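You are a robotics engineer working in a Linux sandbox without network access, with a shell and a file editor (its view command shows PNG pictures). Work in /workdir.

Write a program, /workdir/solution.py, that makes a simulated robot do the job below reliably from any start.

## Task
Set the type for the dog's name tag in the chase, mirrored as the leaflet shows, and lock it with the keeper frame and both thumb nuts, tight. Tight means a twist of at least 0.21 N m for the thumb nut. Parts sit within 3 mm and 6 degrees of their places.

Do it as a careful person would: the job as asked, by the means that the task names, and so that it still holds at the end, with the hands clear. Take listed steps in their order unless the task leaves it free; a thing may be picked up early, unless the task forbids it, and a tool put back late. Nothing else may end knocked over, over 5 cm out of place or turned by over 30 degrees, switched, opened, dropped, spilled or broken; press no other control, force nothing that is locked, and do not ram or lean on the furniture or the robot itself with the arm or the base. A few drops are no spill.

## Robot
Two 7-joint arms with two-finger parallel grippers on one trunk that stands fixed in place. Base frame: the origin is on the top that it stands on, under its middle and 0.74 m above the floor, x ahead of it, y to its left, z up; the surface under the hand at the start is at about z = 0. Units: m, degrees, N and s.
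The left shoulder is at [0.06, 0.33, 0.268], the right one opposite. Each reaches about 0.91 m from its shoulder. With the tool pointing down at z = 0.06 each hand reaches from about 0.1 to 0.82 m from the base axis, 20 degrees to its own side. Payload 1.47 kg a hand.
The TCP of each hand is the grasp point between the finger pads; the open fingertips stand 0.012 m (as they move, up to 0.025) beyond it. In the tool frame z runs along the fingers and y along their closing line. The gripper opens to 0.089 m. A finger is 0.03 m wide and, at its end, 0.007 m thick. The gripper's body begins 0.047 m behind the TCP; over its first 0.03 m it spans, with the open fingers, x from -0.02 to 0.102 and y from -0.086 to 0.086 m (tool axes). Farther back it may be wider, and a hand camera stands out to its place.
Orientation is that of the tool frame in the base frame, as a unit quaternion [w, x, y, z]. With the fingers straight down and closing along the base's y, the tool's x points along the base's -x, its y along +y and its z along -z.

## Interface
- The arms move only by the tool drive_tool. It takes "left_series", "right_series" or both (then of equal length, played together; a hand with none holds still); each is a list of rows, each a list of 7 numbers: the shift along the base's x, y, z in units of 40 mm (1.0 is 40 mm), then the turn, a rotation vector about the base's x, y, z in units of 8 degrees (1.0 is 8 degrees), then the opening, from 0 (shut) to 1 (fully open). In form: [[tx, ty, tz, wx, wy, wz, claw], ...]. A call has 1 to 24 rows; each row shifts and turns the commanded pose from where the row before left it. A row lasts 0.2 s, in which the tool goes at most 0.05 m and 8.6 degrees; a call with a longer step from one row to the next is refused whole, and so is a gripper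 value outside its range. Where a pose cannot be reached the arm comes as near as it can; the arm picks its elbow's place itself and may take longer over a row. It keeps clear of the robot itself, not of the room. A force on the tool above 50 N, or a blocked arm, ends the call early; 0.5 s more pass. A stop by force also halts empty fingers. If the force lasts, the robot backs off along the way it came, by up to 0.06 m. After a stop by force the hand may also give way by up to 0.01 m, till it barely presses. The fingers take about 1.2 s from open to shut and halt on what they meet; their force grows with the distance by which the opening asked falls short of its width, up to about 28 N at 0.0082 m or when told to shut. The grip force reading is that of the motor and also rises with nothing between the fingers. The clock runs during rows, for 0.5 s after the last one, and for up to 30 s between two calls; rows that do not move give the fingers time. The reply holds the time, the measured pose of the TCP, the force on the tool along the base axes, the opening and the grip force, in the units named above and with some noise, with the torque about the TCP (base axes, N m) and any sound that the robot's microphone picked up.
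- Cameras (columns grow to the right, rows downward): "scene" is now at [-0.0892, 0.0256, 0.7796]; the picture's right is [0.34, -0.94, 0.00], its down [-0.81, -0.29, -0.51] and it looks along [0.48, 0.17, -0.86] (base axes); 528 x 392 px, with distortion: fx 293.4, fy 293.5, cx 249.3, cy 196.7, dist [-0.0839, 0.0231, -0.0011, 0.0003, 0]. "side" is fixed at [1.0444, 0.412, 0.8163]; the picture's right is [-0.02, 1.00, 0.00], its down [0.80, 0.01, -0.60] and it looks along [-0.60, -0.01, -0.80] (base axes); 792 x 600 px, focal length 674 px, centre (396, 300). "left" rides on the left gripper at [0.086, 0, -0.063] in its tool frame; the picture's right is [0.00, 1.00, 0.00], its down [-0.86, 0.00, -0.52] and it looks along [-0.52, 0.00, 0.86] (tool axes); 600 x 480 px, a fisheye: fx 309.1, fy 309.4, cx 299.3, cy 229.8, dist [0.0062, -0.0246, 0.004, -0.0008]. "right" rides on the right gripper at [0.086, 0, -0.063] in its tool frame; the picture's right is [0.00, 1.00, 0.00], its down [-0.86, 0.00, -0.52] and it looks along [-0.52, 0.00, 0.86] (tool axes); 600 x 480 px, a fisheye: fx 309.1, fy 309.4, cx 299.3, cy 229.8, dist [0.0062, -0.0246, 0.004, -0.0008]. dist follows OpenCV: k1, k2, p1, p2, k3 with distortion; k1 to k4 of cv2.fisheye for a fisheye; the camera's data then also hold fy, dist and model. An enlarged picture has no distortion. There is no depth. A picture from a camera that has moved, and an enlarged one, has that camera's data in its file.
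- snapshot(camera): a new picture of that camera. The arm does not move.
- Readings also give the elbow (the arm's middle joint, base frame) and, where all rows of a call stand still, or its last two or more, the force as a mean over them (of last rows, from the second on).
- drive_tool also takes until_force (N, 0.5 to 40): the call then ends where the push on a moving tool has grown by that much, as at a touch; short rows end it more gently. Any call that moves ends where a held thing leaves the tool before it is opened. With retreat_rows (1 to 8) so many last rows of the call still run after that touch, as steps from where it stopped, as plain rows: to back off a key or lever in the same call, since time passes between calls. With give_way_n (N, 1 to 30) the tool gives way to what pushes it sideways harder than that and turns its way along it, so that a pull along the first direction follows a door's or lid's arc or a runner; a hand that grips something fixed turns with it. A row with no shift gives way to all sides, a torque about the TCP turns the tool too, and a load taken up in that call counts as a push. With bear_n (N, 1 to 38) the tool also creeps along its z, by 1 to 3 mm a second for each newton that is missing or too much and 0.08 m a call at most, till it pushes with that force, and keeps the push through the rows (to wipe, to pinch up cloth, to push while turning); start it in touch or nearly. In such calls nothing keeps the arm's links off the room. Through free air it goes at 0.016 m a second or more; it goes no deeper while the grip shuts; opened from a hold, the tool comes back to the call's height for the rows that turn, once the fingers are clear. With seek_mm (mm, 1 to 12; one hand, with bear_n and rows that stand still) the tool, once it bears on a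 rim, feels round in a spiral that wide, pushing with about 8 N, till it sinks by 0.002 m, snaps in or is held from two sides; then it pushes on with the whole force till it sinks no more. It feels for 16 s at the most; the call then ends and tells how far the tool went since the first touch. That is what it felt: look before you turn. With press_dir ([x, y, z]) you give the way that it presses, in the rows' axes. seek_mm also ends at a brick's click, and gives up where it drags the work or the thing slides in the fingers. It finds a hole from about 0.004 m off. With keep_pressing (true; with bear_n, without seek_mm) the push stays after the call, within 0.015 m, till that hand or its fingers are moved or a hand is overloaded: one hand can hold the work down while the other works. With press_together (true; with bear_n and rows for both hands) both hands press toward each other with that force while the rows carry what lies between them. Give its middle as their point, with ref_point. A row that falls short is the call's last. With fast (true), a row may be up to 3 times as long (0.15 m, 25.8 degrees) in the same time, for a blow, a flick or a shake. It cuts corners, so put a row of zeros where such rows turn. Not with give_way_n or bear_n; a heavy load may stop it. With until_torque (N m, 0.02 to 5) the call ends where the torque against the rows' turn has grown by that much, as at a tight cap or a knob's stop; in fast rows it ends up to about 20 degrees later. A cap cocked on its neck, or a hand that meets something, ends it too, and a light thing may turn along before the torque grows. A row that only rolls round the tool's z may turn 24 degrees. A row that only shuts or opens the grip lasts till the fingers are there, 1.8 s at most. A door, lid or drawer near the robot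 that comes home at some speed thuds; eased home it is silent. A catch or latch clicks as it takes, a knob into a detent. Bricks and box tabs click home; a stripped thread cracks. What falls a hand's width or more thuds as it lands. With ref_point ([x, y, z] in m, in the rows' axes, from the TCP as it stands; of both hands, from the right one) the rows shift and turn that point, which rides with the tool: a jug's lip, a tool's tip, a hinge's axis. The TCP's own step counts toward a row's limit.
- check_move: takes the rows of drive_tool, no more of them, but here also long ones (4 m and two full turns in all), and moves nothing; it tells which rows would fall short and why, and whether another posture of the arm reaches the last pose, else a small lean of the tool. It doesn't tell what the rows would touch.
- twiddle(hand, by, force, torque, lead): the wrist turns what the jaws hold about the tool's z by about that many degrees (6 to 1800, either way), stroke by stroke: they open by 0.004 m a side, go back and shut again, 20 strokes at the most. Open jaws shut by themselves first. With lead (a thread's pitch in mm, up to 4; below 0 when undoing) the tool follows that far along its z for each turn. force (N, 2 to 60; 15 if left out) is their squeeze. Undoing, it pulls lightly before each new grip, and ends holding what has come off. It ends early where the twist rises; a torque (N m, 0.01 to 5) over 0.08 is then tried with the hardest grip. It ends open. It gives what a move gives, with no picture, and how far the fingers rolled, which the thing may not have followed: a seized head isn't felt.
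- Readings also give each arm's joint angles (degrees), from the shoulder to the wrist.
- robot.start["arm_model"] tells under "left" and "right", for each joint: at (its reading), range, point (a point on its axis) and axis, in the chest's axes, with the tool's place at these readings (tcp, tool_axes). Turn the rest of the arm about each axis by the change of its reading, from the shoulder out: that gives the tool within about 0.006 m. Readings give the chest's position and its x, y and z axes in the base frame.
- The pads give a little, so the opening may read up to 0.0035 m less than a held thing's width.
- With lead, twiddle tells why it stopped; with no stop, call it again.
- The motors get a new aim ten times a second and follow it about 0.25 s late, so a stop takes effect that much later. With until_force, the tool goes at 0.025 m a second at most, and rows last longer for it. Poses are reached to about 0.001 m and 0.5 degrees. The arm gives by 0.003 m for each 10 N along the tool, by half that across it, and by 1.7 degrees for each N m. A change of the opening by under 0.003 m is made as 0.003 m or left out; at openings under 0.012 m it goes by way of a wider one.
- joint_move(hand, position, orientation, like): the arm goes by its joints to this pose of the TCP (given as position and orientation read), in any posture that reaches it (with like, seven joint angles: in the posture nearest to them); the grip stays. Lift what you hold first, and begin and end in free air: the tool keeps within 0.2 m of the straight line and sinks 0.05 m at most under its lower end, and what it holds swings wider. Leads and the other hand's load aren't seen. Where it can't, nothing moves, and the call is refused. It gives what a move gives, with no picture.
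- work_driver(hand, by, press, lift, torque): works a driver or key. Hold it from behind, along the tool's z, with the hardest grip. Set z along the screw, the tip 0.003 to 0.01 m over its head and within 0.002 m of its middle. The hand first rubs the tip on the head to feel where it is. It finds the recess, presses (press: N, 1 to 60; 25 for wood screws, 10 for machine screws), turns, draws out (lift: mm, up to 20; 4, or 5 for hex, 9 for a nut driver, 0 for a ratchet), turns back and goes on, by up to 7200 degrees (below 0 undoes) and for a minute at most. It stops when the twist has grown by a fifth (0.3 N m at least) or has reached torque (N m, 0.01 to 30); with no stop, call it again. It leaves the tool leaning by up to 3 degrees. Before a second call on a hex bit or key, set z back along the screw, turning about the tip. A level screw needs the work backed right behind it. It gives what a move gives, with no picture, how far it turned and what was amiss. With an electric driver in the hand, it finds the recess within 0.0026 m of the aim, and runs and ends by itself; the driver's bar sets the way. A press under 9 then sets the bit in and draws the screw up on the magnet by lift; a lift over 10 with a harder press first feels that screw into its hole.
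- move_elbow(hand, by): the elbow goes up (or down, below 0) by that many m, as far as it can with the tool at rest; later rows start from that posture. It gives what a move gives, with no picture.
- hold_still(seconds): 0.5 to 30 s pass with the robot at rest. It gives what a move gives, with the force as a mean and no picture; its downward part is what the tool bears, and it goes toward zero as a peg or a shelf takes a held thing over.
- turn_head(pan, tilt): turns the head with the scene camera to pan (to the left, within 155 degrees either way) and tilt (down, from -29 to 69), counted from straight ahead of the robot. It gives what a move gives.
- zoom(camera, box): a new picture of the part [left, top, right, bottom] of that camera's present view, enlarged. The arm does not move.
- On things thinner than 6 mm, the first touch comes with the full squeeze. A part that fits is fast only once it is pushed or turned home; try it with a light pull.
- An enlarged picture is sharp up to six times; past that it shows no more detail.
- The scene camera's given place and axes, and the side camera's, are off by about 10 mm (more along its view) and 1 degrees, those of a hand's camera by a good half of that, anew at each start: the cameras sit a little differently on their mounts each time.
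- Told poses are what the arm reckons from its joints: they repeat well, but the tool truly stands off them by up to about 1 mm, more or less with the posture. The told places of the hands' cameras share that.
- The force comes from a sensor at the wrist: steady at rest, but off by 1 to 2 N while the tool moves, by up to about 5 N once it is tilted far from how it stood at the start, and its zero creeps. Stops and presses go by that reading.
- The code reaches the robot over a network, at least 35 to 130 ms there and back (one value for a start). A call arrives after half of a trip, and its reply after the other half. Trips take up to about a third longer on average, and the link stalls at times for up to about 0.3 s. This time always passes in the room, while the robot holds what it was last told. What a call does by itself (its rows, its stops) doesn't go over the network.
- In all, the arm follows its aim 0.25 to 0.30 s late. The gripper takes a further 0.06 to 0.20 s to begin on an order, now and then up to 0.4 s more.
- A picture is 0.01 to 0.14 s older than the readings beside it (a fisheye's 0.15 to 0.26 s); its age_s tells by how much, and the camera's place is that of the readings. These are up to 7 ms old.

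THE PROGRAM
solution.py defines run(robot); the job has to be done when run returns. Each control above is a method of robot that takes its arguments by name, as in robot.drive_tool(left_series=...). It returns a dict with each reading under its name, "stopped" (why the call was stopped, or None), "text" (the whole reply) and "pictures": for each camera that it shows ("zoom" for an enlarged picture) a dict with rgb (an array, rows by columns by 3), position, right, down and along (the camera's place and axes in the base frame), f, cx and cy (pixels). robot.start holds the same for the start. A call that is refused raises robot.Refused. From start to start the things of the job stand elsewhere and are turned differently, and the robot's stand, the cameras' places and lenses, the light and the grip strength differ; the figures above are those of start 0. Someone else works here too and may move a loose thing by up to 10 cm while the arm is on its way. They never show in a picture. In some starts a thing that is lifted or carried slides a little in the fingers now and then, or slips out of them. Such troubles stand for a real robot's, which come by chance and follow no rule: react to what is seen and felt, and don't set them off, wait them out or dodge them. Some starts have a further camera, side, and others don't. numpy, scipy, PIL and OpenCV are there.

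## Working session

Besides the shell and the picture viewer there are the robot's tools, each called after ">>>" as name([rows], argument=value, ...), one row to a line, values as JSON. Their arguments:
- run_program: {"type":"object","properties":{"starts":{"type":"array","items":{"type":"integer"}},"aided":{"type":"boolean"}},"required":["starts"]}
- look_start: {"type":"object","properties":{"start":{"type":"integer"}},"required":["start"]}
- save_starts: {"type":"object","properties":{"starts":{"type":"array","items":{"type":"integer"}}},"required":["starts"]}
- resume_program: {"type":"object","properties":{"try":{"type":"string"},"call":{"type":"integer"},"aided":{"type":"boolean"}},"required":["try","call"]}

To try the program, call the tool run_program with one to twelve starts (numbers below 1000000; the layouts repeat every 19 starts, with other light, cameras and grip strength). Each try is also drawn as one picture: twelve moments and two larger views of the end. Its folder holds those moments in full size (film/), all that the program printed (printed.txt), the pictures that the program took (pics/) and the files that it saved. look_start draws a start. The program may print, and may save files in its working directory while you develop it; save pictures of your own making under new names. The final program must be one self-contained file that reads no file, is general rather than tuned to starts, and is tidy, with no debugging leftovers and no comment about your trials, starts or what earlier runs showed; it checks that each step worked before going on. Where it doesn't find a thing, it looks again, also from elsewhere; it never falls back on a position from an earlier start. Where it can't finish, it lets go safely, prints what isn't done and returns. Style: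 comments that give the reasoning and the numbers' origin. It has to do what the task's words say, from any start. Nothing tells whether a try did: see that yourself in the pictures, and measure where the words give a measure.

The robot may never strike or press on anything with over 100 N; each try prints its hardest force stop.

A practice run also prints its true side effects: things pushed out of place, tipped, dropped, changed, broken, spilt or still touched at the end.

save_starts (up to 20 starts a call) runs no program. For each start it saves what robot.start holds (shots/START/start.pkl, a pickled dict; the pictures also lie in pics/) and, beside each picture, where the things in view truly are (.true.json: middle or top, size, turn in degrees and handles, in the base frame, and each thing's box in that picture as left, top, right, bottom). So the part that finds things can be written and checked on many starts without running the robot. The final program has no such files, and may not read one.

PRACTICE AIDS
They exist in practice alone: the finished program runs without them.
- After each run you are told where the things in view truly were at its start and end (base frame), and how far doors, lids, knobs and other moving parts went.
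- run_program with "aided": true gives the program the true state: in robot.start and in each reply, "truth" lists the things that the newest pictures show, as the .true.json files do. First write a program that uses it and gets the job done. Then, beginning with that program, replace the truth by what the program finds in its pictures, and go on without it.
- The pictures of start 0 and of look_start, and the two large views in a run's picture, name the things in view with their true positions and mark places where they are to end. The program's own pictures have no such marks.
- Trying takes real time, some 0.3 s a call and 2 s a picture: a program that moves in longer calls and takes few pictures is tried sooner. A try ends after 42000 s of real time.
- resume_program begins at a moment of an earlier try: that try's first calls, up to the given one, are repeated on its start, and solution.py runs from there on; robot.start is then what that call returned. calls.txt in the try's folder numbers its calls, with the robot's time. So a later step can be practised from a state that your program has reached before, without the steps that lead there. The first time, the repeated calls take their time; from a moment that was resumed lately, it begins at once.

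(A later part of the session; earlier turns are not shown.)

```bash
cd /workdir && wc -l src/*.py dev/*.py && cat dev/build.sh
```

```text
   247 src/a_core.py
   203 src/b_arm.py
   297 src/c_vision.py
   267 src/d_plan.py
   185 src/e_bench.py
   114 src/e_fallen.py
   477 src/f_task.py
    50 dev/base0.py
    34 dev/blk_data.py
    31 dev/chase_cal.py
    21 dev/chase_cal2.py
    17 dev/dbg.py
    43 dev/fing.py
    32 dev/geo.py
    34 dev/geo2.py
    23 dev/keeper_cal.py
    12 dev/keeper_cal2.py
    11 dev/mont.py
    29 dev/plan_all.py
    42 dev/r1.py
    28 dev/r2.py
    14 dev/r3.py
     3 dev/r4.py
    31 dev/r5.py
    26 dev/r6.py
    11 dev/r7.py
    13 dev/recall.py
     5 dev/res.py
    25 dev/setup_.py
     8 dev/show.py
  1790 dev/sol.py
    10 dev/sum.py
    30 dev/t.py
    32 dev/util.py
  4195 total
#!/bin/bash
cd /workdir; cat src/*.py "$@" > solution.py; python3 -m py_compile solution.py && cat src/*.py > dev/sol.py
```

```bash
cd /workdir && cat src/a_core.py src/b_arm.py
```

```text
"""Set the name tag's type in the chase and lock it with the keeper and both nuts.

Lengths are in mm and angles in degrees; metres appear only in the robot's calls.
A pose is a 4 x 4 matrix in the base frame.
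"""
from functools import cached_property
from itertools import product

import cv2
import numpy as np
from scipy.ndimage import gaussian_filter, gaussian_filter1d
from scipy.optimize import least_squares
from scipy.spatial import ConvexHull
from scipy.spatial.transform import Rotation


class Trouble(Exception):
    """A step did not work; the caller may look again and retry."""


# ---------------------------------------------------------------- poses

def shift(x=0.0, y=0.0, z=0.0):
    pose = np.eye(4)
    pose[:3, 3] = x, y, z
    return pose


def turn(x=0.0, y=0.0, z=0.0):
    """The pose that turns by this rotation vector."""
    pose = np.eye(4)
    pose[:3, :3] = cv2.Rodrigues(np.radians([float(x), float(y), float(z)]))[0]
    return pose


def level(x, y, z=0.0, yaw=0.0):
    return shift(x, y, z) @ turn(z=yaw)


def inverse(pose):
    return np.linalg.inv(pose)


def apply(pose, points):
    return np.asarray(points, float) @ pose[:3, :3].T + pose[:3, 3]


def yaw_of(pose):
    return np.degrees(np.arctan2(pose[1, 0], pose[0, 0]))


def wrap(angle):
    return (angle + 180.0) % 360.0 - 180.0


def step_between(a, b):
    """Shift and rotation vector, both in base axes, that lead from pose a to pose b."""
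    spin = Rotation.from_matrix(b[:3, :3] @ a[:3, :3].T).as_rotvec(degrees=True)
    return b[:3, 3] - a[:3, 3], spin


def apart(a, b):
    """Distance of two poses along the table."""
    return np.hypot(*(a[:2, 3] - b[:2, 3]))


def is_near(a, b, distance, angle):
    move, spin = step_between(a, b)
    return np.linalg.norm(move) < distance and np.linalg.norm(spin) < angle


def grid(xs, ys, zs):
    return np.array([(x, y, z) for x in xs for y in ys for z in zs], float)


DOWN = turn(x=180)  # the tool pointing down, its camera on the +x side


# ---------------------------------------------------------------- pictures

class View:
    """A picture together with its camera's pose (x right, y down, z along)."""

    def __init__(self, picture):
        self.rgb = np.asarray(picture['rgb'], np.float32)
        self.focal = np.array([picture['f'], picture.get('fy', picture['f'])])
        self.centre = np.array([picture['cx'], picture['cy']]) - 0.5
        self.lens, self.dist = picture.get('model'), picture.get('dist')
        self.pose = shift(*np.asarray(picture['position']) * 1000)
        axes = np.array([picture[k] for k in ('right', 'down', 'along')]).T
        self.pose[:3, :3] = Rotation.from_matrix(axes).as_matrix()
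        self.screens = []  # solids known to stand in the picture

    @cached_property
    def masks(self):
        """Which pixels have the colour of the table, brass, the keeper or the stripe, or none.
        Hues are log(red / green) and log(blue / green), less the same for the green table,
        which takes out the camera's colour cast and the shadows."""
        smooth = np.log(cv2.GaussianBlur(self.rgb, (0, 0), 1.0) + 8)
        hue = smooth[..., ::2] - smooth[..., 1:2]
        greenness = -hue.max(2)
        hue -= np.median(hue[greenness >= np.percentile(greenness, 85)], axis=0)
        red, blue = hue.transpose(2, 0, 1)
        masks = {'table': (np.abs(red) < 0.13) & (np.abs(blue) < 0.25) & (red + blue < 0.2),
                 'brass': (red > 0.15) & (red < 0.75) & (red - blue > 0.4),
                 'blue': (blue > 0.35) & (blue - red > 0.55),
                 'red': (red > 0.5) & (blue > -0.08)}
        plain, light = ~np.any(list(masks.values()), 0), smooth.mean(2)
        masks['dark'] = plain & (light < np.median(light[greenness > np.median(greenness)]) - 0.55)
        masks['grey'] = plain & ~masks['dark']
        return {name: mask.astype(np.float32) for name, mask in masks.items()}

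    def project(self, points):
        local = (np.asarray(points, float) - self.pose[:3, 3]) @ self.pose[:3, :3]
        xy = local[..., :2] / np.maximum(local[..., 2:], 1.0)
        r2 = (xy ** 2).sum(-1, keepdims=True) + 1e-12
        if self.lens == 'fisheye':
            t = np.arctan(np.sqrt(r2))
            xy = xy / np.sqrt(r2) * t * np.polyval([*self.dist[::-1], 1], t * t)
        elif self.dist is not None:
            k1, k2, p1, p2, k3 = self.dist
            skew = 2 * (p2 * xy[..., :1] + p1 * xy[..., 1:])
            xy = xy * (np.polyval([k3, k2, k1, 1], r2) + skew) + r2 * [p2, p1]
        return xy * self.focal + self.centre

    def shows(self, pixels, margin=2):
        size = np.array(self.rgb.shape[1::-1])
        return ((pixels >= margin) & (pixels <= size - 1 - margin)).all(-1)

    def sees(self, points):
        """Which points no known solid hides."""
        hidden = [solid.hides(self.pose[:3, 3], points) for solid in self.screens]
        return ~np.any([np.zeros(len(points), bool), *hidden], 0)

    def sample(self, pixels, image=None):
        """Values at an (n, m, 2) array of pixel positions; 0 outside the picture."""
        image = self.rgb if image is None else image
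        return cv2.remap(image, pixels.astype(np.float32), None, cv2.INTER_LINEAR)

    def scale(self, point):
        """Pixels per mm at a point."""
        return self.focal[0] / max((point - self.pose[:3, 3]) @ self.pose[:3, 2], 1.0)

    def flat(self, plane, half, per_mm, image=None):
        """The square of +-half about a pose, seen squarely: columns run along its x,
        rows along its y, and the pose's origin is the middle pixel."""
        image = self.rgb if image is None else image
        ticks = np.arange(-round(half * per_mm), round(half * per_mm) + 1) / per_mm
        x, y = np.meshgrid(ticks, ticks)
        shrink = self.scale(plane[:3, 3]) / per_mm
        if shrink > 1.5:
            image = cv2.GaussianBlur(image, (0, 0), min(0.35 * shrink, 8))
        return self.sample(self.project(apply(plane, np.dstack([x, y, 0 * x]))), image)

    def box_round(self, points, pad):
        """The zoom box that holds these points, or None if they are out of view."""
        pixels, size = self.project(points), np.array(self.rgb.shape[1::-1])
        low = np.clip(pixels.min(0) - pad, 0, size)
        high = np.clip(pixels.max(0) + pad, 0, size)
        return [int(v) for v in (*low, *high)] if (high - low).min() >= 12 else None


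def lines(*segments):
    """Edge model from (start, end, count): rows of a point and the edge's direction."""
    rows = []
    for start, end, count in segments:
        start, along = np.array(start, float), np.subtract(end, start)
        for t in np.linspace(0.06, 0.94, count):
            rows.append([*(start + t * along), *(along / np.linalg.norm(along))])
    return np.array(rows)


def rectangle(half_x, half_y, z, along, across):
    corners = [(-half_x, -half_y, z), (half_x, -half_y, z), (half_x, half_y, z), (-half_x, half_y, z)]
    return lines(*[(corners[i], corners[(i + 1) % 4], across if i % 2 else along) for i in range(4)])


def circle(radius, z, count, x=0.0):
    a = np.arange(count) * 2 * np.pi / count
    return np.c_[x + radius * np.cos(a), radius * np.sin(a), z + 0 * a, -np.sin(a), np.cos(a), 0 * a]


def drawn(view, pose, model):
    """A model in a picture: its pixels, and the directions along and across its edges."""
    pixels = view.project(apply(pose, model[:, :3]))
    along = view.project(apply(pose, model[:, :3] + 0.2 * model[:, 3:])) - pixels
    along /= np.linalg.norm(along, axis=1, keepdims=True) + 1e-9
    return pixels, along, along[:, ::-1] * [-1, 1]


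def likeliest(view, pose, model, changes, blur):
    """Of some changes to a pose, the one that lays the model best on the picture's edges.
    blur (mm) suits the spacing of the changes."""
    normal = drawn(view, pose, model)[2]
    sigma = max(blur * view.scale(apply(pose, model[:, :3].mean(0))), 0.8)
    smooth = cv2.GaussianBlur(np.log(view.rgb + 12), (0, 0), sigma)
    pixels = view.project(np.array([apply(pose @ change, model[:, :3]) for change in changes]))
    slope = sum(view.sample(pixels, np.gradient(smooth, axis=1 - k)) * normal[:, k, None] for k in (0, 1))
    return pose @ changes[np.tanh(8 * sigma * np.linalg.norm(slope, axis=2)).sum(1).argmax()]


def find_edges(view, pose, model, reach):
    """For each model point, the sharpest colour step within reach (mm) across its edge.
    Gives the pixels found, the edges' normals in the picture and which were found."""
    pixels, along, normal = drawn(view, pose, model)
    span = np.clip(reach * view.scale(apply(pose, model[:, :3].mean(0))), 2.0, 60.0)
    offsets = np.arange(-span - 2, span + 2.01, 0.25)
    across = pixels[:, None] + normal[:, None] * offsets[:, None]
    profile = np.mean([view.sample(across + k * along[:, None]) for k in range(-2, 3)], 0)
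    slope = 4 * np.linalg.norm(gaussian_filter1d(profile, 4, axis=1, order=1), axis=2)
    rows, peak = np.arange(len(model)), 8 + slope[:, 8:-8].argmax(1)
    before, top, after = (slope[rows, peak + k] for k in (-1, 0, 1))
    fine = np.clip(0.5 * (before - after) / np.minimum(before - 2 * top + after, -1e-6), -1, 1)
    # 2 grey levels a pixel stands clear of the cameras' grain.
    found = (top > 2) & (top >= before) & (top >= after)
    found &= view.shows(across[:, 0]) & view.shows(across[:, -1])
    return pixels + normal * (offsets[peak] + 0.25 * fine)[:, None], normal, found


def fit_edges(sightings, pose, spread, reaches):
    """Fit a pose to the edges in one or more (view, model) pairs.

    spread holds how far the pose may be off along and about its own axes; 0 keeps
    that axis fixed. Gives the pose and the share of model points that lie on an edge.
    """
    spread = np.array(spread, float)
    free, pivot = spread > 0, shift(z=sightings[0][1][:, 2].mean())

    def posed(x):
        d = np.zeros(6)
        d[free] = x * spread[free]
        return pose @ pivot @ shift(*d[:3]) @ turn(*d[3:]) @ inverse(pivot)

    def misses(x):
        moved = posed(x)
        return np.concatenate([
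            ((view.project(apply(moved, model[:, :3])) - pixels) * normal).sum(1)[found] / unit
            for (view, model), (pixels, normal, found), unit in zip(sightings, edges, units)])

    # An edge is good to about 0.6 pixels, or to 0.1 mm where it is rounded.
    units = [max(0.6, 0.1 * view.scale(apply(pose, model[:, :3].mean(0)))) for view, model in sightings]
    x = np.zeros(free.sum())
    for i, reach in enumerate(reaches):
        edges = [find_edges(view, posed(x), model, reach) for view, model in sightings]
        x = least_squares(lambda v: np.r_[misses(v), v], x, loss='cauchy' if i else 'soft_l1').x
    return posed(x), (np.abs(misses(x)) < 2.5).sum() / sum(len(model) for _, model in sightings)


# ---------------------------------------------------------------- arms and hands

FULL_OPENING = 88.8
CAMERA_MOUNT = np.array([[0, -0.8554, -0.5180, 86], [1, 0, 0, 0],
                         [0, -0.5180, 0.8554, -63], [0, 0, 0, 1]])  # as given, in the tool frame
# What the fit to the fingers' rounded outlines lacks, measured against the level chase and by touch.
OUTLINE_BIAS = shift(0.5, 0, 16.7) @ turn(y=0.6) @ shift(z=-15)


def tip_reach(opening):
    """How far the fingertips stand beyond the TCP. They swing on 55 mm links, which
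    gives the stated 12 mm when open and 25 mm at most."""
    return np.sqrt(55 ** 2 - (opening / 2 - 8.9) ** 2) - 30.0


def finger_edges(opening, side):
    """Outline of one finger in the tool frame, as measured in its camera's pictures:
    the pad's end and far edge, the plate's outer edge and its near corner.
    Also gives each point's way out of the finger."""
    model = lines(((-10, 0, -0.5), (10, 0, -0.5), 14), ((-14.8, 0, -34), (-14.8, 0, -6), 20),
                  ((15.58, 6.93, -11), (15.58, 6.93, -5), 8), ((15.37, 2.8, -1.35), (15.37, 5.6, -1.35), 8))
    model[:, 1:3] += opening / 2 - 0.08, 0.982 * tip_reach(opening) - 1.6
    outward = np.array([[0, -1, 0]] * 34 + [[0, 1, 0]] * 8 + [[0.7, 0, 0.7]] * 8)
    return model * [1, side, 1, 1, side, 1], outward * [1, side, 1]


class Kinematics:
    """The arm's model from robot.start. Postures keep joint 3 at zero, so the elbow stays
    above the line from shoulder to wrist and each pose has just one posture."""

    def __init__(self, start, side):
        model = start['arm_model'][side]
        chest = shift(*np.array(start['chest position']) * 1000)
        chest[:3, :3] = np.array(start['chest axes']).T
        self.at, self.range = np.array(model['at']), np.array(model['range'])
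        self.points = apply(chest, np.array(model['point']) * 1000)
        self.axes = np.array(model['axis']) @ chest[:3, :3].T
        self.axes /= np.linalg.norm(self.axes, axis=1, keepdims=True)
        tool = shift(*np.array(model['tcp']) * 1000)
        tool[:3, :3] = np.array(model['tool_axes']).T
        self.tool = chest @ tool
        self.shoulder = self.points[0]
        self.roll_sense = np.sign(self.axes[6] @ self.tool[:3, 2])  # the two arms count it oppositely

    def forward(self, joints):
        """The tool's pose, and a point on each joint's axis and that axis."""
        rot, offset = np.eye(3), np.zeros(3)
        points, axes = np.empty((7, 3)), np.empty((7, 3))
        for i, angle in enumerate(np.radians(joints - self.at)):
            points[i], axes[i] = rot @ self.points[i] + offset, rot @ self.axes[i]
            rot = rot @ cv2.Rodrigues(self.axes[i] * angle)[0]
            offset = points[i] - rot @ self.points[i]
        moved = shift(*offset)
        moved[:3, :3] = rot
        return moved @ self.tool, points, axes

    def solve(self, pose):
        """The posture for a pose, or None if it lacks room to the joints' ends, to the
        stretched elbow (joint 4 near 23) or to the straight wrist (joint 6 near 0)."""
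        wrist = apply(pose, [0, 0, -247]) - self.shoulder
        if np.linalg.norm(wrist) > 730:
            return None
        heading = np.degrees(np.arctan2(wrist[1], wrist[0])) * np.sign(self.axes[0, 2])
        joints, used = np.array([heading, 0, 0, 110, 0, 70, 0]), [0, 1, 3, 4, 5]
        for _ in range(30):
            tool, points, axes = self.forward(joints)
            miss = np.r_[pose[:3, 3] - tool[:3, 3], 200 * (pose[:3, 2] - tool[:3, 2])]
            if np.linalg.norm(miss) < 0.5:
                break
            jacobian = np.c_[np.cross(axes, tool[:3, 3] - points), 200 * np.cross(axes, tool[:3, 2])][used]
            step = np.degrees(np.linalg.solve(jacobian @ jacobian.T + 20 * np.eye(5), jacobian @ miss))
            joints[used] += step * min(1, 25 / np.abs(step).max())
        else:
            return None
        joints[6] = step_between(tool, pose)[1] @ axes[6]
        inside = (joints > self.range[:, 0] + 4).all() and (joints < self.range[:, 1] - 4).all()
        return joints if inside and joints[3] > 36 and joints[5] > 10 else None


class Hand:
    """One arm with its gripper and its camera."""

    def __init__(self, robot, side):
        self.robot, self.side = robot, side
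        self.kinematics = Kinematics(robot.start, side)
        self.opening_asked = FULL_OPENING
        self.read(robot.start)
        self.lens = View(robot.snapshot(camera=side)['pictures'][side])
        self.mount = CAMERA_MOUNT

    def read(self, reply):
        w, x, y, z = reply[self.side + '_orientation']
        self.pose = shift(*np.array(reply[self.side + '_position']) * 1000)
        self.pose[:3, :3] = Rotation.from_quat([x, y, z, w]).as_matrix()
        self.joints = np.array(reply[self.side + '_joint angles'], float)
        self.opening = reply[self.side + '_grip_width'] * 1000
        self.force = np.array(reply.get(self.side + '_mean force', reply[self.side + '_ft_force']))
        self.torque = np.array(reply[self.side + '_torque'])
        self.stopped = reply['stopped']
        return reply

    @property
    def wound(self):
        """How far joint 7 is turned clockwise, as seen from behind the tool."""
        return self.joints[6] * self.kinematics.roll_sense

    def rows(self, start, end, speed=150.0, spin=35.0):
        """Rows of 0.2 s for a straight move at these speeds (mm and degrees a second)."""
        move, rot = step_between(start, end)
        count = int(max(np.linalg.norm(move) / speed, np.linalg.norm(rot) / spin) / 0.2) + 1
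        row = [*(move / count / 40), *(rot / count / 8), self.opening_asked / FULL_OPENING]
        return [[float(v) for v in row]] * count

    def drive(self, rows, **options):
        for i in range(0, len(rows), 24):
            self.read(self.robot.drive_tool(**{self.side + '_series': rows[i:i + 24]}, **options))
            if self.stopped:
                break

    def rest(self, count=2):
        self.drive(self.rows(self.pose, self.pose) * count)

    def grip(self, opening):
        if opening != self.opening_asked:
            self.opening_asked = opening
            self.rest()

    def move(self, *poses, speed=150.0, **options):
        """Straight lines through these poses. True unless the robot stopped on the way.
        Two still rows let the arm, which lags by 0.3 s, settle before it is read."""
        rows = [row for a, b in zip((self.pose, *poses), poses) for row in self.rows(a, b, speed)]
        self.drive(rows + self.rows(self.pose, self.pose) * 2, **options)
        return not self.stopped

    def roll(self, angle, spin=115.0, sink=0.0, **options):
        """Turn the upright tool clockwise, as seen from above. The first row stands still,
        so a new opening is reached before the turn begins."""
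        count = int(abs(angle) / spin / 0.2) + 1
        axis, still = self.pose[:3, 2] / count, self.rows(self.pose, self.pose)
        row = [*(axis * sink / 40), *(axis * angle / 8), self.opening_asked / FULL_OPENING]
        self.drive(still + [[float(v) for v in row]] * count + still * 2, **options)

    def can_move(self, *poses):
        """Whether the robot, by its own model of itself, can go through these poses."""
        rows = [self.rows(a, b, 1e5, 1e5)[0] for a, b in zip((self.pose, *poses), poses)]
        return 'fall short' not in self.robot.check_move(**{self.side + '_series': rows})['text']

    def swing(self, joints, pose=None):
        """Go to a posture by the joints."""
        pose = self.kinematics.forward(joints)[0] if pose is None else pose
        x, y, z, w = Rotation.from_matrix(pose[:3, :3]).as_quat().tolist()
        self.read(self.robot.joint_move(hand=self.side, position=(pose[:3, 3] / 1000).tolist(),
                                        orientation=[w, x, y, z], like=joints.tolist()))

    def look(self, points=None, pad=4):
        """An enlarged picture of these points, or the whole fisheye picture. The camera's
        told place wanders by 1 mm against the tool's, so it is taken from the tool's."""
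        if points is None:
            view = View(self.robot.snapshot(camera=self.side)['pictures'][self.side])
        else:
            self.lens.pose = self.pose @ self.mount
            box = self.lens.box_round(points, pad)
            if box is None:
                raise Trouble('the hand camera cannot see the place')
            view = View(self.robot.zoom(camera=self.side, box=box)['pictures']['zoom'])
        view.pose = self.pose @ self.mount
        return view

    def calibrate(self):
        """Find where the camera really sits (up to 12 mm off) from the fingers' outlines at
        two openings. Whatever it sees is then known relative to the fingers themselves."""
        self.mount, sightings, matches = CAMERA_MOUNT, [], []
        for opening, groups in ((FULL_OPENING, [(-1,), (1,)]), (30, [(-1, 1)])):
            self.grip(opening)
            for sides in groups:
                fingers = [finger_edges(self.opening, side) for side in sides]
                view = self.look(apply(self.pose, np.vstack([m[:, :3] for m, _ in fingers])), pad=32)
                view.pose = CAMERA_MOUNT
                for model, outward in fingers:
                    sightings.append((view, model))
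                    matches.append(self.match_outline(view, model[:, :3], outward))

        def misses(d):
            return np.concatenate([(view.project(model[:, :3] + d) - pixels).ravel()
                                   for (view, model), pixels in zip(sightings, matches)])

        rough = shift(*least_squares(misses, np.zeros(3), loss='soft_l1', f_scale=5).x)
        fingers, share = fit_edges(sightings, rough, [10, 10, 10, 1, 1, 1], [3, 1.5, 0.6, 0.3])
        self.mount = OUTLINE_BIAS @ inverse(fingers) @ CAMERA_MOUNT
        return share

    @staticmethod
    def match_outline(view, points, outward):
        """Slide a finger's outline over the picture to where it has black inside only."""
        value = view.rgb.max(2).astype(float)
        black, light = np.percentile(value, [15, 70])
        dark = cv2.GaussianBlur(np.clip(1.5 - 2 * (value - black) / (light - black + 1), 0, 1), (0, 0), 3)
        slides = grid(range(-180, 181, 3), range(-180, 181, 3), [0])[:, None, :2]
        inner, outer = (view.sample(view.project(points + k * outward) + slides, dark) for k in (-1, 1))
        seen = view.shows(view.project(points + outward) + slides)
        return view.project(points) + slides[((inner - outer) * seen).sum(1).argmax()]
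```

```bash
cd /workdir && cat src/c_vision.py
```

```text
# ---------------------------------------------------------------- the parts
# Sizes were measured in enlarged hand-camera pictures and by touch. A loose part's frame
# lies in the middle of its underside. The chase's lies in the middle of its top, with x
# along the slot and the red FRONT stripe toward -y; a set block has the chase's axes.

ROW = ('bone', 'E', 'L', 'P', 'A', 'M', 'paw')  # the leaflet's order, seen from the front
WIDTH = {'bone': 25, 'E': 15.5, 'L': 14, 'P': 17, 'A': 19, 'M': 21, 'paw': 22, 'T': 18}
BLOCK_HEIGHT, BODY_HEIGHT, BODY_DEPTH, FOOT_DEPTH, FOOT_HEIGHT = 35.6, 33.7, 21.7, 25.7, 9.6
CHASE_HEIGHT, HALF_LENGTH, SLOT_LENGTH, SLOT_DEPTH = 22.0, 113.25, 135.5, 10.0
STUD_X, STUD_HEIGHT, PITCH = 99.75, 22.0, 1.0
KEEPER_WIDTH, KEEPER_HEIGHT, REST_HEIGHT = 50.0, 8.0, 12.0
NUT_WIDTH, NUT_HEIGHT, BOSS_HEIGHT = 28.0, 14.0, 5.0

# The raised, mirrored faces as strokes with round ends: (radius, corner, corner, ...).
GLYPHS = {
    'E': [(1.5, (-4.2, 6.8), (4.2, 6.8), (4.2, -6.8), (-4.2, -6.8)), (1.5, (-3.05, 0), (4.2, 0))],
    'L': [(1.5, (3.7, 6.8), (3.7, -6.8), (-3.7, -6.8))],
    'P': [(1.5, (4.55, -6.8), (4.55, 6.8), (-0.6, 6.8), (-2.5, 6.3), (-3.85, 4.9), (-4.35, 3.0),
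           (-3.85, 1.15), (-2.5, -0.25), (-0.6, -0.75), (4.55, -0.75))],
    'A': [(1.5, (-5.8, -6.8), (0, 6.8), (5.8, -6.8)), (1.5, (-4, -2.8), (4, -2.8))],
    'M': [(1.5, (-6.55, -6.8), (-6.55, 6.8), (0, -3.0), (6.55, 6.8), (6.55, -6.8))],
    'T': [(1.5, (-5.15, 6.8), (5.15, 6.8)), (1.5, (0, 6.8), (0, -6.8))],
    'bone': [(3.1, (-6.85, 0), (6.85, 0))] + [(3.07, (x, y), (x, y)) for x in (-6.85, 6.85) for y in (-2.2, 2.2)],
    'paw': [(r, (s * x, y), (s * x, y)) for s in (-1, 1)
            for r, x, y in ((2.3, 2.64, 6.8), (2.2, 6.5, 2.0), (3.85, 0, -1.55), (3.1, 2.85, -4.65))],
}


def glyph_distance(name, xy):
    """Distance from a glyph's outline, below zero inside it."""
    best = np.full(xy.shape[:-1], np.inf)
    for radius, *corners in GLYPHS[name]:
        for a, b in zip(np.array(corners), np.array(corners[1:])):
            t = np.clip((xy - a) @ (b - a) / ((b - a) @ (b - a) + 1e-9), 0, 1)
            best = np.minimum(best, np.linalg.norm(xy - a - t[..., None] * (b - a), axis=-1) - radius)
    return best


def face_pattern(name, per_mm):
    """Points on the top of a block or nut, and how bright each one is."""
    half = (9, 9) if name == 'nut' else (WIDTH[name] / 2 - 0.7, BODY_DEPTH / 2 - 0.6)
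    xy = np.dstack(np.meshgrid(*[np.arange(-int(h * per_mm), int(h * per_mm) + 1) / per_mm for h in half]))
    inside = np.linalg.norm(xy, axis=2) - 3.3 if name == 'nut' else -glyph_distance(name, xy)
    return xy, np.clip(0.5 + inside / 1.2, 0, 1).astype(np.float32)


def glyph_edges(name):
    xy = face_pattern(name, 10)[0]
    distance = glyph_distance(name, xy)
    contours = cv2.findContours((distance < 0).astype(np.uint8), cv2.RETR_LIST, cv2.CHAIN_APPROX_NONE)[0]
    col, row = np.vstack([c[::8, 0] for c in contours]).T
    normal = np.dstack(np.gradient(distance, 0.1)[::-1])[row, col]
    points = xy[row, col] - normal * distance[row, col, None]
    model = np.c_[points, np.full(len(row), BLOCK_HEIGHT), -normal[:, 1], normal[:, 0], 0 * row]
    return model[np.linalg.norm(normal, axis=1) > 0.97]  # leaves out the inner corners


def wall_edges(name):
    """The lines across a block's walls: the black plate's rim, the foot's top and its bottom."""
    half = WIDTH[name] / 2
    return np.vstack([rectangle(half - 0.72, BODY_DEPTH / 2 - 0.72, BODY_HEIGHT, 16, 16),
                      *[rectangle(half, FOOT_DEPTH / 2, z, 16, 16) for z in (10.1, 0.5)]])


WALLS = {name: wall_edges(name) for name in GLYPHS}
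EDGES = {name: glyph_edges(name) for name in GLYPHS}
EDGES['nut'] = np.vstack([circle(3.3, NUT_HEIGHT, 24), circle(13.2, NUT_HEIGHT, 48)])
# The plates' edges are rounded and show 0.4 to 0.5 mm inside their sizes.
EDGES['keeper'] = np.vstack([rectangle(112.7, 24.55, 7.6, 36, 10), rectangle(68.4, 11.6, 7.6, 20, 8),
                             circle(3.6, 7.6, 8, STUD_X), circle(3.6, 7.6, 8, -STUD_X)])
EDGES['chase'] = np.vstack([rectangle(112.7, 34.6, 0, 40, 14), lines(
    ((-50, -27.95, 0), (50, -27.95, 0), 24), ((-49.7, -29, 0), (-49.7, -34, 0), 8), ((49.7, -29, 0), (49.7, -34, 0), 8))])


def size_of(name):
    if name in GLYPHS:
        return WIDTH[name], FOOT_DEPTH, BLOCK_HEIGHT
    return (NUT_WIDTH, NUT_WIDTH, NUT_HEIGHT) if name == 'nut' else (2 * HALF_LENGTH, KEEPER_WIDTH, KEEPER_HEIGHT)


def corners_of(name, pose, margin=0.0):
    x, y, z = size_of(name)
    return apply(pose, grid([-x / 2 - margin, x / 2 + margin], [-y / 2 - margin, y / 2 + margin], [0, z]))


def place_in_row(name):
    """A block's pose in the chase's frame. The row is packed from the slot's left end,
    which leaves 2 mm of play for the last block."""
    before = sum(WIDTH[other] for other in ROW[:ROW.index(name)])
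    return shift(before + WIDTH[name] / 2 - SLOT_LENGTH / 2, 0, -SLOT_DEPTH)


class Part:
    """A loose thing and where it was last seen."""

    def __init__(self, name, pose, score=1.0):
        self.name, self.pose, self.score = name, pose, score

    @property
    def is_standing(self):
        """Upright on the table, or the keeper on its rest."""
        height, tilt = (REST_HEIGHT, 1.5) if self.name == 'keeper' else (0, 8)
        return self.pose[2, 3] < height + 3 and self.pose[2, 2] > np.cos(np.radians(tilt))


# ---------------------------------------------------------------- finding them

def blobs(mask, plane, per_mm, close=1.0):
    """The patches of a mask made by View.flat: (pose, length, width, area) of each."""
    size = 2 * int(close * per_mm) + 1
    mask = cv2.morphologyEx((mask > 0.5).astype(np.uint8), cv2.MORPH_CLOSE, np.ones((size, size)))
    for contour in cv2.findContours(mask, cv2.RETR_EXTERNAL, cv2.CHAIN_APPROX_SIMPLE)[0]:
        middle, (a, b), angle = cv2.minAreaRect(contour)
        x, y = (np.array(middle) - len(mask) // 2) / per_mm
        yield (plane @ level(x, y, 0, angle if a >= b else angle + 90), max(a, b) / per_mm,
               min(a, b) / per_mm, cv2.contourArea(contour) / per_mm ** 2)


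def peaks(image, floor, radius):
    """Local maxima of a View.flat image, strongest first, in pixels from its middle."""
    image = image.copy()
    while True:
        _, value, _, spot = cv2.minMaxLoc(image)
        if value < floor:
            return
        cv2.circle(image, spot, int(radius), -1.0, -1)
        yield np.array(spot) - len(image) // 2, value


def share_in(view, mask, points):
    return float(view.sample(view.project(points)[None], mask).mean())


PATTERNS = {name: face_pattern(name, 1.5)[1] for name in (*GLYPHS, 'nut')}


def match(image, name):
    """Normalised correlation with a part's top. A chequer of 2 grey levels is laid over
    the picture, so that featureless patches score nothing."""
    chequer = np.indices(image.shape).sum(0) % 2 * 4 - 2
    return cv2.matchTemplate(image + chequer.astype(np.float32), PATTERNS[name], cv2.TM_CCOEFF_NORMED)


def read_glyph(view, plane, half=28):
    """The glyph that best matches near a plane's origin: score, name and its face's pose."""
    wide = view.flat(plane, 1.42 * half, 1.5, view.rgb[..., :2].mean(2))
    middle, keep = len(wide) // 2, int(half * 1.5)
    best = (-1.0, None, None)
    for angle in range(0, 360, 6):
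        turned = cv2.warpAffine(wide, cv2.getRotationMatrix2D((middle, middle), angle, 1), wide.shape)
        turned = turned[middle - keep:middle + keep + 1, middle - keep:middle + keep + 1]
        for name in GLYPHS:
            scores = match(turned, name)
            _, score, _, spot = cv2.minMaxLoc(scores)
            if score > best[0]:
                x, y = (np.array(spot) - np.array(scores.shape[::-1]) // 2) / 1.5
                best = score, name, plane @ turn(z=angle) @ shift(x, y)
    return best


def find_blocks(view, centre, half):
    """Standing blocks. The leather tag bears the same signs, but on brown, not on black,
    and has no brass sides; so brass is looked for first and then read."""
    masks, plane = view.masks, level(*centre, BLOCK_HEIGHT)
    brass = cv2.GaussianBlur(view.flat(plane @ shift(z=-14), half, 1.0, masks['brass']), (0, 0), 8)
    brass[brass < cv2.dilate(brass, np.ones((15, 15)))] = 0
    for spot, _ in peaks(brass, 0.25, 22):
        near = plane @ shift(*spot)
        if share_in(view, masks['brass'], apply(near, circle(42, -10, 24)[:, :3])) > 0.45:
            continue  # the wooden floor
        score, name, face = read_glyph(view, near)
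        xy, bright = face_pattern(name, 1.0)
        colours = view.sample(view.project(apply(face, np.dstack([xy, 0 * bright]))))
        ground, sign = np.median(colours[bright < 0.1], 0), np.median(colours[bright > 0.9], 0)
        if score > 0.78 and (ground[0] + 8) / (ground[1] + 8) < 1.25 * (sign[0] + 8) / (sign[1] + 8):
            yield Part(name, face @ shift(z=-BLOCK_HEIGHT), score)


def find_nuts(view, centre, half):
    """A nut is a grey disc with a black hole, and table round it."""
    masks, plane = view.masks, level(*centre, NUT_HEIGHT)
    grey = view.rgb.mean(2)
    for spot, score in peaks(match(view.flat(plane, half + 9, 1.5, grey), 'nut'), 0.8, 20):
        top = plane @ shift(*spot / 1.5)
        hole, disc, around = (apply(top, circle(r, z, 24)[:, :3]) for r, z in ((1, 0), (9.5, 0), (23, -7)))
        coloured = sum(share_in(view, masks[m], disc) for m in ('table', 'blue', 'red', 'brass'))
        if (share_in(view, grey, hole) < 0.6 * share_in(view, grey, disc) and coloured < 0.3
                and share_in(view, masks['table'], around) > 0.45):
            yield Part('nut', top @ shift(z=-NUT_HEIGHT), score)


def find_keeper(view, centre, half):
    """The keeper is the one long blue thing. An end may be out of sight, so its edges
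    decide where it lies along its length, and whether on its rest or on the table."""
    plane = level(*centre, REST_HEIGHT + KEEPER_HEIGHT)
    for pose, length, width, _ in blobs(view.flat(plane, half, 1.0, view.masks['blue']), plane, 1.0, 4):
        if 150 < length < 260 and 40 < width < 75:
            slack = max(HALF_LENGTH - length / 2, 0) + 16
            eye = apply(inverse(pose), view.pose[:3, 3])
            changes = [shift(x, y, -KEEPER_HEIGHT) @ shift(*(-eye * drop / eye[2]))
                       for x, y, drop in grid(np.arange(-slack, slack, 1.5), [-4, -2, 0, 2, 4], [0, REST_HEIGHT])]
            yield Part('keeper', likeliest(view, pose, EDGES['keeper'], changes, 0.8), 1.0 if length > 205 else 0.9)


def scan(view, centre, half):
    """All loose parts that a picture shows within a square on the table."""
    return [*find_blocks(view, centre, half), *find_nuts(view, centre, half)]


def find_chase(view, centre, half):
    """The chase's pose from its red stripe; the grey body lies behind the stripe."""
    masks, plane = view.masks, level(*centre, CHASE_HEIGHT)
    body, beyond = grid(range(-100, 101, 20), [-20, 0, 25], [0]), grid(range(-100, 101, 20), [-55, 65], [0])
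    best, found = 1.2, None
    for stripe, length, width, _ in blobs(view.flat(plane, half, 1.0, masks['red']), plane, 1.0):
        if 80 < length < 120 and width < 22:
            for flip in (0, 180):
                pose = stripe @ turn(z=flip) @ shift(y=31.5)
                score = (1 - share_in(view, masks['table'] + masks['brass'], apply(pose, body))
                         + share_in(view, masks['table'], apply(pose, beyond)))
                if score > best:
                    best, found = score, pose
    return found


def find_leaflet(views, guess, reach, spin):
    """The easel's pose, within reach and spin of a guess: the middle of the sheet's lower
    edge, with y pointing behind it. The sheet (420 wide, rising 265 over 134) is laid
    where it has most paper just inside its outline and table just outside."""
    contrasts = []
    for view in views:
        table, grey = view.masks['table'], view.rgb.mean(2)
        paper = np.clip(grey / np.median(grey[table > 0]) - 0.5, 0, 1) * (1 - table)
        contrasts.append(cv2.GaussianBlur(paper - table, (0, 0), 1.0))
    slope = np.array([[1, 0, 0], [0, 134 / 297, 265 / 297], [0, 0, 0]])

    def best(pose, reach, step, spin, spin_step):
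        inner = np.vstack([grid(range(-200, 201, 25), [step], [0]),
                           grid([step - 210, 210 - step], range(20, 291, 30), [0])]) @ slope
        outer = np.vstack([grid(range(-200, 201, 25), [-step], [0]),
                           grid([-step - 210, 210 + step], range(10, 131, 30), [0]) @ slope])
        ticks = np.arange(-reach, reach + 1, step)
        spots, options = grid(ticks, ticks, [0])[:, None] + pose[:3, 3], []
        for yaw in yaw_of(pose) + np.arange(-spin, spin + 0.1, spin_step):
            value = sum(sign * view.sample(view.project(apply(turn(z=yaw), points) + spots), contrast).mean(1)
                        for view, contrast in zip(views, contrasts) for sign, points in ((1, inner), (-1, outer)))
            options.append((value.max(), *spots[value.argmax(), 0, :2], yaw))
        value, x, y, yaw = max(options)
        return value, level(x, y, 0, yaw)

    value, pose = best(guess, reach, 10, spin, 3)
    return best(pose, 12, 4, 3, 1)[1] if value > 0.8 else None


def visible_edges(name, pose, view):
    """The edges of a part that one view shows well. A glyph's walls are almost as bright
    as its face, so edges whose wall is turned to the camera are left out; so are edges
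    seen at a grazing angle, where a small error of height makes a large one of place."""
    eye = apply(inverse(pose), view.pose[:3, 3])

    def facing(model, least, most):
        sight = eye - model[:, :3]
        slope = (sight[:, 0] * model[:, 4] - sight[:, 1] * model[:, 3]) / np.maximum(sight[:, 2], 1)
        return model[(slope > least) & (slope < most)]

    if name == 'stud':  # its flat end, 4 mm across, and its two flanks
        flanks = [3 * side * np.array([-eye[1], eye[0]]) / np.hypot(*eye[:2]) for side in (-1, 1)]
        model = np.vstack([circle(2, STUD_HEIGHT, 20), lines(*[((*f, 10), (*f, 19), 14) for f in flanks])])
    elif name in GLYPHS:
        model = np.vstack([facing(EDGES[name], -2.5, 0.12), facing(WALLS[name], 0.3, np.inf)])
    else:
        model = facing(EDGES[name], -1.6, 1.6)
    points = apply(pose, model[:, :3])
    return model[view.shows(view.project(points), 8) & view.sees(points)]


def refine(name, pose, views, spread, reaches):
    """Fit a part to those of its edges that the pictures show."""
    sightings = [(view, visible_edges(name, pose, view)) for view in views]
    sightings = [(view, model) for view, model in sightings if len(model) >= 10]
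    return fit_edges(sightings, pose, spread, reaches) if sightings else (pose, 0.0)


def pinpoint(name, pose, view, reach):
    """Fit an upright part of known height that lies within reach of a pose."""
    ticks = np.arange(-reach, reach + 0.1, 0.5)
    pose = likeliest(view, pose, visible_edges(name, pose, view), [shift(*d) for d in grid(ticks, ticks, [0])], 0.3)
    return refine(name, pose, [view], [1, 1, 0, 0, 0, 3 * (name not in ('nut', 'stud'))], [0.9, 0.5])


def track(name, pose, view):
    """Fit a gripped part anew. One picture can hardly tell a shift along its line of sight,
    so the fit allows only what the pads do: the part slides down, and the long keeper tips."""
    drops = [shift(z=-drop) for drop in np.arange(-1.2, 12, 0.4)]
    pose = likeliest(view, pose, visible_edges(name, pose, view), drops, 0.3)
    return refine(name, pose, [view], [0, 0.3, 2, 0, 0.7 * (name == 'keeper'), name != 'nut'], [1.2, 0.8, 0.5])
```

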